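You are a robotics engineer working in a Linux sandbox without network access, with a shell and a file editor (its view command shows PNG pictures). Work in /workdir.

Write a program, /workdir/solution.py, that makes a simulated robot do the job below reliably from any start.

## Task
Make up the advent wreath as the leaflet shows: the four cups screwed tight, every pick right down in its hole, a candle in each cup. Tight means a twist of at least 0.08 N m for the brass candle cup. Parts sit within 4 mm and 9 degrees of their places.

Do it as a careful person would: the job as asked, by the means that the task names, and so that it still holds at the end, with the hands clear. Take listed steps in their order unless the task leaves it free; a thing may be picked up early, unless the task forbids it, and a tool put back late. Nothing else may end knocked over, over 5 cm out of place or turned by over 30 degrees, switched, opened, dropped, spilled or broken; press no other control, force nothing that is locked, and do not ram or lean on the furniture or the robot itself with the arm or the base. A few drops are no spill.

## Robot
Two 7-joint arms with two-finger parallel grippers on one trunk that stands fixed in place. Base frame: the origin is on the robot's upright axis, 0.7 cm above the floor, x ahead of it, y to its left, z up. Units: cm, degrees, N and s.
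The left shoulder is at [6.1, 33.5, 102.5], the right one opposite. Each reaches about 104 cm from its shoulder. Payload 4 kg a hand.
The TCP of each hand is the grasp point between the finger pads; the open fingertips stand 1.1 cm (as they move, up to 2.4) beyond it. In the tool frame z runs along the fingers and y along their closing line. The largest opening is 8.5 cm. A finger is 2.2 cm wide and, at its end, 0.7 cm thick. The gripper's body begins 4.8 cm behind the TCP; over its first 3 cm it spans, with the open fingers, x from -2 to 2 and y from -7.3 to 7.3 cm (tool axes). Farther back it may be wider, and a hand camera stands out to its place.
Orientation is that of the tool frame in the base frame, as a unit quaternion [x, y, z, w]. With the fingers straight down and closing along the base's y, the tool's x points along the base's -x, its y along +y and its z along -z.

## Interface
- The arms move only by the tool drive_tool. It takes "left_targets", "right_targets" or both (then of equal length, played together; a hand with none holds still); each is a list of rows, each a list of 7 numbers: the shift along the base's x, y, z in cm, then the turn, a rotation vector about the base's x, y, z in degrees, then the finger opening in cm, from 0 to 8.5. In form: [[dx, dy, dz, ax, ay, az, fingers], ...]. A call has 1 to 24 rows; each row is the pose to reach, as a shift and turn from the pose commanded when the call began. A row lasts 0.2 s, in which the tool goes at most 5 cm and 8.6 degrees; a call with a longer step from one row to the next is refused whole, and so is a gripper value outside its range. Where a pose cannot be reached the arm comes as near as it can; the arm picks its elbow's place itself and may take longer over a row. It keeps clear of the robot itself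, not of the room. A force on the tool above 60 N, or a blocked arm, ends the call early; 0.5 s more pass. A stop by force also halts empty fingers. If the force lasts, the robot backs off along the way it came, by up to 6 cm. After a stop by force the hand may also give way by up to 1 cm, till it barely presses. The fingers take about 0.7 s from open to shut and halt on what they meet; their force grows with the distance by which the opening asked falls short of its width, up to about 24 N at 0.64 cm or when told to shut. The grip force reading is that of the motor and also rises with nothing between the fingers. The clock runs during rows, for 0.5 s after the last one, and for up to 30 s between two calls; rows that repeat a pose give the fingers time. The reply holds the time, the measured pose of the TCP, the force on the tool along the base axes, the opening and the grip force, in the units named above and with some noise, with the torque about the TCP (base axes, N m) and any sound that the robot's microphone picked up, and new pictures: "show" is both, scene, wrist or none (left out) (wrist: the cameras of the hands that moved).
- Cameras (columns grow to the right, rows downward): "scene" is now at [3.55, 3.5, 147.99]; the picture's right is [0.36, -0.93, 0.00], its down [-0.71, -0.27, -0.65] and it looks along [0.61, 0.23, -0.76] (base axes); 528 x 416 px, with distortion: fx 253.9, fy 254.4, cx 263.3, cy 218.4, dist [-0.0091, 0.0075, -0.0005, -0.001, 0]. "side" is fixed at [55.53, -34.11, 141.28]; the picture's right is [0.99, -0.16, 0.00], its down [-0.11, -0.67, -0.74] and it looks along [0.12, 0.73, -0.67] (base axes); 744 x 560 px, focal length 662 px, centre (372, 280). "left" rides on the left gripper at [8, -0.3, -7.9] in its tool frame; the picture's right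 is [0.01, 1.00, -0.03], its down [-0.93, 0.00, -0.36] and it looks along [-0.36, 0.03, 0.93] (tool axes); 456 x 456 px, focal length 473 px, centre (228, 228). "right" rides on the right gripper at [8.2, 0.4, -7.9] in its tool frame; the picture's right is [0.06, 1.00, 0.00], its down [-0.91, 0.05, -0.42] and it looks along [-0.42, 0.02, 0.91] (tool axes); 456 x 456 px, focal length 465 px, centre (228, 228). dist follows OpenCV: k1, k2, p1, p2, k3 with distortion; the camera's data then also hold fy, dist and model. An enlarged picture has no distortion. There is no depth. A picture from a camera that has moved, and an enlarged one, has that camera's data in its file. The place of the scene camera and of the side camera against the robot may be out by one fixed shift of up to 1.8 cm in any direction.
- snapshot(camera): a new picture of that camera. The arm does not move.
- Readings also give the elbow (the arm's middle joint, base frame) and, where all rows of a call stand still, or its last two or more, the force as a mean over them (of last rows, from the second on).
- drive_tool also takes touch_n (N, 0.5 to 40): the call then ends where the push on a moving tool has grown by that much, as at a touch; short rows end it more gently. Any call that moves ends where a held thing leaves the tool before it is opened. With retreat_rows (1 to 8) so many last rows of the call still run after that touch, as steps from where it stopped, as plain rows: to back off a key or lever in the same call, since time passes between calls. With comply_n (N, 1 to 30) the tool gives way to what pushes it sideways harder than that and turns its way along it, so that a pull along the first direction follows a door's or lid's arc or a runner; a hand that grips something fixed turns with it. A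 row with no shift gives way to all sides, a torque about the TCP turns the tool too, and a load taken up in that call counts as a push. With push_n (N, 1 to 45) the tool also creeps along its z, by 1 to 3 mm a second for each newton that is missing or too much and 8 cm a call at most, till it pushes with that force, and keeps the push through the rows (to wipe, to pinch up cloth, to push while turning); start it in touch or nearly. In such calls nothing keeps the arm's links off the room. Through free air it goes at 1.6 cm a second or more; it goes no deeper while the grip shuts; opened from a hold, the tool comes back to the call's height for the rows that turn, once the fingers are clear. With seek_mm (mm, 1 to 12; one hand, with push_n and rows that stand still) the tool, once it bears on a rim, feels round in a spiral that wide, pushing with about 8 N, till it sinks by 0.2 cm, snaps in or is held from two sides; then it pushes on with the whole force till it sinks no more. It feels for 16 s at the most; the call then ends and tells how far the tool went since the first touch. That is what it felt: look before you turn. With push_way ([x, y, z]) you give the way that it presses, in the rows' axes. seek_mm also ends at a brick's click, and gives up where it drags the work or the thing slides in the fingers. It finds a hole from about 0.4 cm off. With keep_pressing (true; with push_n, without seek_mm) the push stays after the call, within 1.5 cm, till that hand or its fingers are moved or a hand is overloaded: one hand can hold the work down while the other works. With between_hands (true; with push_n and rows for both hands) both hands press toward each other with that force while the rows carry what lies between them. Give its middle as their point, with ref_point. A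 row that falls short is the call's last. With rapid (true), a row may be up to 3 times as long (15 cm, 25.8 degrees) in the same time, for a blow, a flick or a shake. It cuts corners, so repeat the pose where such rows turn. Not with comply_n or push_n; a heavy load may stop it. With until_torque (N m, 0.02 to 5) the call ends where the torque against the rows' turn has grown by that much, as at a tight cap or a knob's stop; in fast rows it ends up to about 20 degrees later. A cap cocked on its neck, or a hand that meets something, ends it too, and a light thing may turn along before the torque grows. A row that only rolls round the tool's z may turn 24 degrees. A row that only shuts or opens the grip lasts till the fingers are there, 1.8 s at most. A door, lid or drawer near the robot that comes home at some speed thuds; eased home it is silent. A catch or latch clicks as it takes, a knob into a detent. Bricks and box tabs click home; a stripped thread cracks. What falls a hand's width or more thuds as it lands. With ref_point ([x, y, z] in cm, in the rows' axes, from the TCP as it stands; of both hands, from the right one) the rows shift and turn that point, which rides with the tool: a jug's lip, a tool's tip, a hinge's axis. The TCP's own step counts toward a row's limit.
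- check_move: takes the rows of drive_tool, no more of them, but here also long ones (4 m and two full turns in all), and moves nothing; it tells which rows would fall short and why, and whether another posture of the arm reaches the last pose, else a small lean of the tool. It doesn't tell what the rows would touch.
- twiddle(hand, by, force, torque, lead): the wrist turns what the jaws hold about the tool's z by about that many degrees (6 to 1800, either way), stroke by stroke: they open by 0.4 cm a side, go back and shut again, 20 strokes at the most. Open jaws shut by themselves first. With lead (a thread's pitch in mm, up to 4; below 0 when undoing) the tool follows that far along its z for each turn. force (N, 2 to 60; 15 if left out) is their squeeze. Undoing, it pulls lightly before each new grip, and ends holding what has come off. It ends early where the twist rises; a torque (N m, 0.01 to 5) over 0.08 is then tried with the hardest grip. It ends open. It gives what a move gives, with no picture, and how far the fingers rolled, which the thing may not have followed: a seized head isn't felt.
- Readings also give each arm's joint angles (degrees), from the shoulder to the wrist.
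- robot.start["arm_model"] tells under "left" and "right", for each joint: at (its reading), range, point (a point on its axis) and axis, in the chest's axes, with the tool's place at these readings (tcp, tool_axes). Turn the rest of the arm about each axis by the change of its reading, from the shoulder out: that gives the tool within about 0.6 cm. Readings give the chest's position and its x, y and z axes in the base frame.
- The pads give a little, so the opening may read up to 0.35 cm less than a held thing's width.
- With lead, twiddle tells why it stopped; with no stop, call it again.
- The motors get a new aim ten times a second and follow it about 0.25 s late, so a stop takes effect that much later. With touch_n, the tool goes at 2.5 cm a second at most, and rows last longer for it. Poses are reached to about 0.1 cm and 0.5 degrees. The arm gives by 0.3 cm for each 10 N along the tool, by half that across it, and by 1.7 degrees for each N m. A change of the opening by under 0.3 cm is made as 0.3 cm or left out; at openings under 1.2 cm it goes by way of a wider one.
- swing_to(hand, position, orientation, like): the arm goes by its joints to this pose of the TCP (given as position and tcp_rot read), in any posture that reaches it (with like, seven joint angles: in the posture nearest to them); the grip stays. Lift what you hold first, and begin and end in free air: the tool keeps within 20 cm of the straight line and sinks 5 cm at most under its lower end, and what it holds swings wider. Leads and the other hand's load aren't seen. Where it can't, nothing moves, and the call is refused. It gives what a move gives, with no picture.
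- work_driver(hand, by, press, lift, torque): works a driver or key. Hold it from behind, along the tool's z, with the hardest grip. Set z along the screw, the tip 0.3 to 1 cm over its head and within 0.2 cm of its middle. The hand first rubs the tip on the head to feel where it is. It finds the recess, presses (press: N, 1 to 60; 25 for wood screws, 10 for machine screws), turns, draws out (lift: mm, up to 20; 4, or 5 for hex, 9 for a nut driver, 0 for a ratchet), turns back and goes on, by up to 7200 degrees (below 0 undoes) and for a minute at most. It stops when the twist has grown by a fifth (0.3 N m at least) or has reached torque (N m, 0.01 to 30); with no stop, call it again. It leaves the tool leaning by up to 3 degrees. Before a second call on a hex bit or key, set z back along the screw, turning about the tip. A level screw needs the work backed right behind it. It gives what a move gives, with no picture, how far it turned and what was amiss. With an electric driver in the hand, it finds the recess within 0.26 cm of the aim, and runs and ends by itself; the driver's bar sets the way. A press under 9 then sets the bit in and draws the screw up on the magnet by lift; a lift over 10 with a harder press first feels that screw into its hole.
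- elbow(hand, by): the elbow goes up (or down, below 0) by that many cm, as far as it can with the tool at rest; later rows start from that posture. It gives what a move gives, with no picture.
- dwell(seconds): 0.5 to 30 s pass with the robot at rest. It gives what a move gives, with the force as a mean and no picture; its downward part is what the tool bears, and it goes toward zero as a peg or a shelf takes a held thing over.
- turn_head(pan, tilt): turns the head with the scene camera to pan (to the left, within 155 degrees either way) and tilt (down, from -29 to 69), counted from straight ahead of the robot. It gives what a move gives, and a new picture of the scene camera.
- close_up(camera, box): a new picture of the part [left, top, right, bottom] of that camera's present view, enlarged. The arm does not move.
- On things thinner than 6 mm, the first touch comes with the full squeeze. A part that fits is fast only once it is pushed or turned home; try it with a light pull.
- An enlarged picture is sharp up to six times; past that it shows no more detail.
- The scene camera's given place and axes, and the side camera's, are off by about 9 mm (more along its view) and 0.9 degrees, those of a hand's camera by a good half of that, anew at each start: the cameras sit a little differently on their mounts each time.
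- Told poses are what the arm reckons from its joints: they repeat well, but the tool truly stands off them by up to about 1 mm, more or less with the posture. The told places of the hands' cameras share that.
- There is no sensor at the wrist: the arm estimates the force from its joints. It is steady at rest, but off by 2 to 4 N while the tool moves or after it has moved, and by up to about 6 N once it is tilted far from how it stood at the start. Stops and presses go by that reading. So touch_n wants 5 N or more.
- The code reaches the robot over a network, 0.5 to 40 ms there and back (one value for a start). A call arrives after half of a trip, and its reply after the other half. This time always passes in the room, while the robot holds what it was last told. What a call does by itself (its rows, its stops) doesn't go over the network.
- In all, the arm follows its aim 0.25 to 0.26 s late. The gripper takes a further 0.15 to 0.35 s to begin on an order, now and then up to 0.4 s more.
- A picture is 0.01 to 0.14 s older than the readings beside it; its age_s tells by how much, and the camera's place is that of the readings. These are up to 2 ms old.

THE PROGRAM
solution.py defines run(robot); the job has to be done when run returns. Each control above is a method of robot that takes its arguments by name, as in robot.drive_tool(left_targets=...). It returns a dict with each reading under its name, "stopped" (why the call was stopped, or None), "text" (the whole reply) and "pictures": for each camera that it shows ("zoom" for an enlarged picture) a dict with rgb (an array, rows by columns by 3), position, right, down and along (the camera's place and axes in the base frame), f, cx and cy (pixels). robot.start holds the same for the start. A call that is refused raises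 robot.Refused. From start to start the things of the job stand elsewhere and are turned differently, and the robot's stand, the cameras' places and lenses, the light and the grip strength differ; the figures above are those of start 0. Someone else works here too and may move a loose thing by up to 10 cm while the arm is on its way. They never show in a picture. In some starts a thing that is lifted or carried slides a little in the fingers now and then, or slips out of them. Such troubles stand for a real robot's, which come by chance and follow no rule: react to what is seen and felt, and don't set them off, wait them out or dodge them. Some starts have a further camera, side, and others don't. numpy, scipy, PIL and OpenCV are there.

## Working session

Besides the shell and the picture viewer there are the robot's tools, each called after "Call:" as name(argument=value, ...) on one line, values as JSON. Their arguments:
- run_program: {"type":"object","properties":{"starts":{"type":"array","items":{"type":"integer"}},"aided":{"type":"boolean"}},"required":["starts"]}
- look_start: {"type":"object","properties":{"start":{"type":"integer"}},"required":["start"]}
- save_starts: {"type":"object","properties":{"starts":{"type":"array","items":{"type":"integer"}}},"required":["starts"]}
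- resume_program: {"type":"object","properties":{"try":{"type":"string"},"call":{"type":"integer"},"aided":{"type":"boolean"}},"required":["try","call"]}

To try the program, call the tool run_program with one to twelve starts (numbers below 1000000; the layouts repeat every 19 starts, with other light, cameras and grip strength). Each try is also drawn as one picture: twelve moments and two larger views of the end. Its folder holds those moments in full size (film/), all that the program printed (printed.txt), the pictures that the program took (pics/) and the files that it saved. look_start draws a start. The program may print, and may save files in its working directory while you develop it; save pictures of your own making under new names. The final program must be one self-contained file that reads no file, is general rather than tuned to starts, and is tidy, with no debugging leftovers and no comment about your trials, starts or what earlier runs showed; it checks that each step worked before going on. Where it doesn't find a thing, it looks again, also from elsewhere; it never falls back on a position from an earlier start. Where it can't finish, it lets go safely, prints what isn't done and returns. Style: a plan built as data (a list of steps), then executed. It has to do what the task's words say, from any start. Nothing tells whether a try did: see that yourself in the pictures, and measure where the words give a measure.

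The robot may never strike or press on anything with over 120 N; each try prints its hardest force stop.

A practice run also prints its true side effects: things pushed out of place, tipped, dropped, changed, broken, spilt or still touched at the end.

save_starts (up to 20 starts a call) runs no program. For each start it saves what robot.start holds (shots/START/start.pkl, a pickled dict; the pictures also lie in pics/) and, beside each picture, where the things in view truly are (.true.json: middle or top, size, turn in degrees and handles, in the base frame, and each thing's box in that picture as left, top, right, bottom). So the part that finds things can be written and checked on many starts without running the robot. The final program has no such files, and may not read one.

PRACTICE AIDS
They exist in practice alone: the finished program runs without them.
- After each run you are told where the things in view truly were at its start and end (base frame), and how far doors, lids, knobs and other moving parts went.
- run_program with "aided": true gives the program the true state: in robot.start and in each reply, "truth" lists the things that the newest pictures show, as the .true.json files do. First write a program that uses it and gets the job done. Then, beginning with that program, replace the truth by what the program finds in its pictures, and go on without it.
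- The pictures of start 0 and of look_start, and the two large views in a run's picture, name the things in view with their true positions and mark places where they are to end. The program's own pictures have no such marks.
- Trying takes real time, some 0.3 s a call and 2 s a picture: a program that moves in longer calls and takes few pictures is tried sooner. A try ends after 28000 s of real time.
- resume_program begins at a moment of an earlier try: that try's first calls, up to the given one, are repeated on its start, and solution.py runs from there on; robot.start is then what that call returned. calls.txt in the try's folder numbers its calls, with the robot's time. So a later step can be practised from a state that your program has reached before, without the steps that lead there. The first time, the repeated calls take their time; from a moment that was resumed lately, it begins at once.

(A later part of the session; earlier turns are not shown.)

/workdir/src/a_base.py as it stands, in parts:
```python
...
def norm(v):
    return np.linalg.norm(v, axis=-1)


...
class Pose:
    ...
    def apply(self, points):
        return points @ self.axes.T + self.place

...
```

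```bash
cd /workdir; cat > dev/slides.py <<'E'
import pickle,sys,numpy as np
from scipy.spatial.transform import Rotation as R
np.set_printoptions(precision=2,suppress=True,linewidth=200)
for d in sys.argv[1:]:
    L=pickle.load(open(d+'/log.pkl','rb')); print('==',d)
    prev=None; pt=None; pi=None
    for n,l in enumerate(L):
        r=l['reply']; m=l['mark']; tr=r.get('truth')
        if not tr or len(tr)!=16 or 'left_position' not in r: continue
        C=np.array([t['centre'] for t in tr])
        if pt is not None:
            for j in np.nonzero(np.linalg.norm(C-pt,axis=1)>.6)[0]:
                if j!=m.get('part') or m['phase'] in('approach','look','descend'): print(n,r['time_s'],'moved',j,tr[j]['name'],pt[j],C[j],tr[j]['tilt'],m.get('phase'),m.get('part'),r[m.get('arm','left')+'_position'])
        pt=C
        if m.get('phase') in('gripped','carry','gauge','carry2','insert'):
            h=m['arm']; i=m['part']; rel=R.from_quat(r[h+'_tcp_rot']).inv().apply(C[i]-r[h+'_position'])
            if pi==i and np.linalg.norm(rel-prev)>.22: print(n,r['time_s'],'slide',i,tr[i]['name'],m['phase'],prev,rel-prev,tr[i]['tilt'],r[h+'_width'],r['stopped'])
            prev=rel; pi=i
E
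python3 dev/slides.py runs/010_start*; grep -h -A3 -E "SETBACK|MOVED|LYING|CRASH|probe [1-9]" runs/010_start*/printed.txt | cut -c1-300; grep -h -E "cup|stroke|end" runs/010_start1/printed.txt | cut -c1-150 | head -70
```

```text
== runs/010_start1
== runs/010_start2
== runs/010_start3
150 307.3 slide 15 brass candle cup carry2 [-0.13 -0.02  2.17] [-2.06  0.16  4.4 ] 2 0.0 stopped in row 13 (left hand): the held thing left the tool; the commanded pose is now the measured one
152 309.8 slide 15 brass candle cup carry2 [-2.22  0.15  6.54] [-0.29  0.06  8.11] 0 1.0 None
153 314.2 slide 15 brass candle cup carry2 [-2.51  0.2  14.65] [11.52 26.73  9.59] 0 1.0 None
208 410.9 slide 5 silver ball pick gauge [-0.44  0.02  2.4 ] [ 0.01 -0.05 -0.33] 40 3.35 None
366 681.6 slide 12 boxwood pick insert [-0.4   0.03  2.24] [ 4.87 -2.01  1.51] 164 5.43 None
379 706.4 slide 1 tall red candle gauge [-0.14 -0.03  2.99] [ 0.09 -0.02  0.21] 37 2.24 None
421 774.0 moved 12 boxwood pick [59.3 19.4 81.5] [58.2 19.6 81.5] 180 insert 3 [61.4, 18.92, 91.37]
423 777.7 slide 3 tall red candle insert [ 0.07 -0.04  5.81] [ 4.66 -0.81  3.88] 75 3.2 None
  probe 1 [ 0.06 -0.21  2.09] 0 [ 0.5 -0.4  0.1] 498.6
  probe 2 [ 0.06 -0.21  2.09] 0 [-0.8  1.3  0. ] 501.6
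  probe 3 [ 0.26 -0.01  2.09] 0 [-0.8  0.6  0.3] 504.6
  probe 4 [0.16 0.19 2.09] 0 [-0.3 -0.5  0.8] 507.3
  probe 5 [-0.14  0.19  2.09] 0 [-0.1 -0.2 -1.3] 510.5
  probe 6 [-0.04 -0.01  0.09] 0 [ 2.1 -0.6  0.5] 515.7
  pressed [-0.04 -0.01  0.09] 0 [0.5 0.6 7.7] 517.8
  end [-0.04 -0.01  0.09] 0 [ 0.9 -0.1 -0.3] 522.9
11 cone [80.3  24.1  73.94] left tilt 10 [  0.25  -7.21 -19.91   0.86   0.86] t 522.9
--
  probe 1 [-0.1  -0.1   0.14] 1 [3. 0. 2.] 729.8
  pressed [-0.1  -0.1   0.14] 1 [2.1 0.4 7.3] 731.9
  end [-0.   -0.1   0.14] 0 [ 2.6 -0.6 -1. ] 737.0
12 boxwood [ 79.7  -11.7   73.99] right tilt 15 [ 1.37 16.52 19.17  3.85  0.72] t 737.0
--
  probe 1 [-0.1  -0.2   2.14] 0 [ 2.  -0.3  2.2] 776.3
  probe 2 [ 0.   -0.1   1.44] 0 [1.  0.4 1. ] 779.6
  pressed [ 0.1  -0.1   0.14] 0 [1.5 2.8 5. ] 781.7
  end [ 0.1  -0.1   0.14] 0 [0.8 0.4 1.8] 786.7
1 candle [54.2  38.9  73.97] left tilt 15 [  0.56   6.46 -21.32   4.46   3.74] t 786.7
--
  probe 1 [-0.07 -0.24  2.3 ] 1 [-0.3  2.4  0.2] 764.5
  probe 2 [ 0.03 -0.24  2.3 ] 0 [-0.1  1.4  1.3] 767.2
  probe 3 [0.13 0.06 0.1 ] 0 [0.6 1.8 0.5] 772.6
  pressed [0.13 0.06 0.1 ] 0 [-1.5  1.6  8.7] 774.8
  end [0.13 0.06 0.1 ] 0 [1.2 1.4 0.1] 779.3
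1 candle [37.2  6.4 73.7] left tilt 10 [  0.25 -40.86 -27.61   1.34   4.08] t 779.3
--
  SETBACK the cup slipped out of the fingers stopped in row 13 (left hand): the held thing left the tool; the commanded pose is now the measured one {'name': 'brass candle cup', 'centre': [57.3, 10.9, 80.3], 'size': [4.3, 4.3, 3.4], 'yaw': -21.0, 'tilt': 2, 'foot_top_z': [78.5, 82.1]} [array([ 38.2,
  swing left [ 38.2  40.2  30.8  70.2 -17.8  74.5 -72.7]
7 cone [60.8  29.4  73.86] left tilt 0 [  0.    -4.31 -18.62   2.21   0.9 ] t 321.9
  width 3.2059829059829066
--
  probe 1 [ 0.   -0.01  0.  ] 0 [2.9 1.4 2.7] 382.9
  pressed [ 0.   -0.01  0.  ] 0 [0.8 2.3 8.5] 385.0
  end [ 0.   -0.01  0.  ] 0 [-0.7 -0.1  1.1] 390.2
5 ball [54.1  26.2  73.88] right tilt 15 [17.84 51.15 -4.55  2.65  0.4 ] t 390.2
--
  probe 1 [-0.06  0.    3.07] 4 [1.2 2.  1.4] 630.6
  probe 2 [ 0.14 -0.1   3.07] 4 [ 1.6 -0.1  1.3] 633.4
  probe 3 [0.34 0.3  2.87] 4 [1.3 1.6 1.5] 636.4
  probe 4 [0.04 0.3  2.87] 5 [2.  2.4 2.2] 639.2
  probe 5 [-0.16  0.2   2.87] 5 [2.4 0.7 0.7] 642.0
  probe 6 [-0.26  0.    2.97] 5 [1.6 1.  1.7] 644.8
  probe 7 [-0.26  0.    2.97] 5 [1.3 0.1 0.1] 647.7
  probe 8 [0.04 0.   2.97] 5 [ 1.4  0.3 -0.3] 650.4
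  probe 9 [ 0.24 -0.1   2.97] 6 [1.2 0.8 1. ] 653.2
  probe 10 [0.14 0.2  2.77] 7 [2.5 1.6 1.5] 655.9
  probe 11 [-0.16  0.5   2.67] 6 [ 1.8 -0.5  0.3] 658.7
  probe 12 [-0.26  0.2   2.77] 6 [2.  1.6 1.8] 661.3
  probe 13 [-0.36 -0.3   2.97] 7 [1.1 0.8 2. ] 664.0
  probe 14 [ 0.14 -0.1   2.97] 6 [ 0.  -0.3  0.3] 666.9
  probe 15 [0.34 0.   2.67] 8 [1.6 1.1 1.6] 669.3
  probe 16 [0.04 0.4  2.57] 7 [0.2 0.4 0.1] 672.1
  probe 17 [-0.26  0.3   2.57] 8 [0.5 1.9 1. ] 675.0
  probe 18 [-0.46  0.    2.57] 8 [-0.2  1.8  2.2] 677.9
  pressed [-0.46  0.    2.57] 8 [0.  1.8 8. ] 680.0
  end [1.84 5.8  2.17] 180 [2.8 1.9 1.3] 684.6
1 candle [52.6  37.4  73.95] left tilt 5 [  0.06   4.77 -13.54   4.67   4.22] t 684.6
13 cup [53.7  24.1  73.39] left tilt 20 [  6.   -11.17  38.87   1.92 120.  ] t 77.9
   stroke 120 120 120 False [75.6, 6.6, 80.3] -153.0 [69.7, 11.6] -85.0 [-5.9  2.7  4.9] [-0.37 -0.38  0.1 ] 2.68
   stroke 120 120 240 False [75.6, 6.6, 80.3] 100.0 [69.8, 11.6] -85.0 [-3.4  0.1  1.3] [-0.23 -0.24  0.04] 2.68
   stroke 120 120 360 False [75.6, 6.6, 80.3] -19.0 [69.8, 11.6] -85.0 [-2.2 -0.5  2.4] [-0.04 -0.25  0.01] 2.76
   stroke 120 120 480 False [75.6, 6.6, 80.2] -139.0 [69.7, 11.6] -85.0 [ 1.9 -0.7  2.3] [-0.16 -0.07 -0.08] 2.79
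   stroke 120 120 600 False [75.6, 6.7, 80.2] 101.0 [69.8, 11.6] -85.0 [-0.4 -1.5 -1.6] [-0.17 -0.19  0.01] 2.68
   stroke 120 120 720 False [75.5, 6.5, 80.2] -19.0 [69.8, 11.5] -86.0 [-4.6  0.5 -0.6] [ 0.02 -0.56  0.16] 2.76
   stroke 120 120 840 False [75.5, 6.7, 80.1] -139.0 [69.7, 11.6] -86.0 [ 2.9 -3.9 -1.3] [-0.01 -0.23  0.06] 2.79
   stroke 120 120 960 False [75.5, 6.7, 80.1] 100.0 [69.7, 11.6] -86.0 [ 0.9 -2.4  0.8] [-0.29 -0.19  0.  ] 2.68
   stroke 120 120 1080 False [75.5, 6.7, 80.1] -21.0 [69.7, 11.6] -86.0 [-2.7  1.9  1.5] [-0.25 -0.32 -0.07] 2.79
   stroke 120 120 1200 False [75.5, 6.7, 80.0] -141.0 [69.7, 11.6] -86.0 [-4.   1.2  0.1] [-0.19 -0.32  0.09] 2.79
   stroke 120 66 1266 True [75.4, 6.5, 80.0] 154.0 [69.8, 11.7] -87.0 [ 2.6 -0.9  0.2] [ 0.07  0.02 -0.21] 2.68
   stroke 12 2 1268 True [75.4, 6.5, 80.0] 153.0 [69.8, 11.7] -87.0 [ 1.2 -0.6  0.3] [-0.04 -0.02 -0.06] 2.68
   stroke 12 0 1268 True [75.4, 6.5, 80.0] 153.0 [69.8, 11.7] -87.0 [ 0.6 -0.7 -0.4] [-0.01 -0.16 -0.07] 2.68
   stroke 12 0 1269 True [75.4, 6.5, 80.0] 153.0 [69.8, 11.7] -87.0 [ 0.3 -1.3 -0.3] [-0.02 -0.09 -0.01] 2.72
  end [-0.07 -0.09 -0.02] 0 [ 0.5 -0.7  0.4] 216.7
14 cup [53.4  15.2  73.39] left tilt 10 [  4.54 -21.18  56.8    1.92 140.  ] t 216.7
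   stroke 140 140 140 False [74.9, 17.3, 80.3] -143.0 [69.7, 11.7] -87.0 [-3.8  0.9  5.9] [-0.07 -0.4   0.07] 2.79
   stroke 140 140 279 False [74.9, 17.3, 80.3] 87.0 [69.8, 11.7] -87.0 [-2.4  3.4 -0.5] [-0.19 -0.3   0.12] 2.76
   stroke 140 140 419 False [74.9, 17.4, 80.3] -50.0 [69.8, 11.7] -87.0 [-4.7 -0.7  0.8] [ 0.04 -0.37 -0.03] 2.72
   stroke 140 140 560 False [74.9, 17.4, 80.2] 169.0 [69.8, 11.7] -87.0 [-2.6  1.5  0.7] [ 0.08 -0.18  0.1 ] 2.68
   stroke 140 140 700 False [74.9, 17.4, 80.2] 28.0 [69.8, 11.7] -87.0 [-2.5  1.2  2.9] [ 0.   -0.21  0.13] 2.72
   stroke 140 140 840 False [75.0, 17.3, 80.1] -116.0 [69.8, 11.7] -88.0 [-1.1  0.5 -6.6] [ 0.09 -0.37 -0.07] 2.72
   stroke 140 140 980 False [75.0, 17.3, 80.1] 100.0 [69.8, 11.7] -88.0 [ 4.4 -0.9  1.5] [-0.04 -0.16  0.09] 2.72
   stroke 140 140 1120 False [75.0, 17.4, 80.1] -41.0 [69.8, 11.7] -88.0 [ 2.8  2.6 -2.1] [ 0.   -0.23  0.07] 2.76
   stroke 140 135 1255 True [75.0, 17.3, 80.0] -175.0 [69.8, 11.7] -88.0 [ 0.4  1.6 -0.6] [-0.34 -0.15 -0.05] 2.76
   stroke 12 1 1256 True [75.0, 17.3, 80.0] -176.0 [69.8, 11.7] -88.0 [-0.7 -0.5 -0.3] [ 0.11 -0.25 -0.18] 2.79
   stroke 12 1 1258 True [75.0, 17.3, 80.0] -176.0 [69.8, 11.7] -88.0 [-0.4 -0.1 -0.3] [-0.05 -0.35 -0.22] 2.79
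   stroke 12 1 1259 True [75.0, 17.3, 80.0] -175.0 [69.8, 11.7] -88.0 [ 1.5 -0.1  0.8] [ 0.05 -0.01 -0.1 ] 2.79
  end [-0.01  0.02 -0.02] 0 [ 1.2  0.8 -1.9] 350.0
15 cup [56.5   5.1  73.39] left tilt 0 [  2.42  -9.45 104.88   0.93 260.  ] t 350.0
   stroke 260 260 260 False [64.6, 6.1, 80.3] 107.0 [69.8, 11.7] -88.0 [-4.4  5.3  6.9] [-0.12 -0.14  0.07] 2.76
   stroke 260 260 520 False [64.6, 6.1, 80.2] -146.0 [69.8, 11.7] -88.0 [-2.   4.8 -0.5] [-0.26 -0.12 -0.03] 2.76
   stroke 260 260 780 False [64.6, 6.1, 80.2] -47.0 [69.8, 11.7] -88.0 [-0.8  2.7  0. ] [ 0.1  -0.04  0.03] 2.68
   stroke 260 260 1041 False [64.6, 6.1, 80.1] 56.0 [69.8, 11.7] -88.0 [-3.2  3.6 -0.6] [-0.32 -0.22  0.  ] 2.72
   stroke 260 232 1272 True [64.6, 6.1, 80.0] -163.0 [69.8, 11.7] -88.0 [-1.4  2.2  0. ] [-0.18 -0.09 -0.03] 2.68
   stroke 12 1 1274 True [64.6, 6.1, 80.0] -163.0 [69.8, 11.7] -88.0 [-0.7  1.5 -0.6] [-0.2  -0.11 -0.09] 2.68
   stroke 12 1 1275 True [64.6, 6.1, 80.0] -164.0 [69.8, 11.7] -88.0 [-0.8  1.   0.5] [-0.13 -0.13  0.02] 2.68
   stroke 12 1 1276 True [64.6, 6.1, 80.0] -164.0 [69.8, 11.7] -88.0 [ 0.2  0.9 -0.6] [-0.03 -0.02  0.04] 2.68
  end [ 0.01 -0.02 -0.02] 0 [-0.3 -0.9 -2.2] 466.2
  end [-0.04 -0.01  0.09] 0 [ 0.9 -0.1 -0.3] 522.9
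  end [0.04 0.01 0.09] 0 [ 1.2  0.5 -0.4] 547.7
  end [-0.01  0.04  0.09] 0 [ 1.3 -0.6 -1.3] 590.7
  end [ 0.01 -0.04  0.09] 1 [ 1.3  0.2 -0.9] 617.2
  end [0.   0.   0.14] 0 [ 1.3 -0.5 -0.7] 656.1
  end [-0.    0.    0.14] 0 [ 0.6  0.4 -0.6] 694.9
  end [-0.   -0.1   0.14] 0 [ 2.6 -0.6 -1. ] 737.0
  end [ 0.1  -0.1   0.14] 0 [0.8 0.4 1.8] 786.7
  end [-0.08  0.01 -0.04] 0 [2.  0.7 0.4] 828.7
  end [-0.01  0.02  0.06] 0 [ 1.4  0.4 -0.9] 854.4
  end [ 0.01 -0.02 -0.04] 0 [0.  0.2 0.4] 879.8
```

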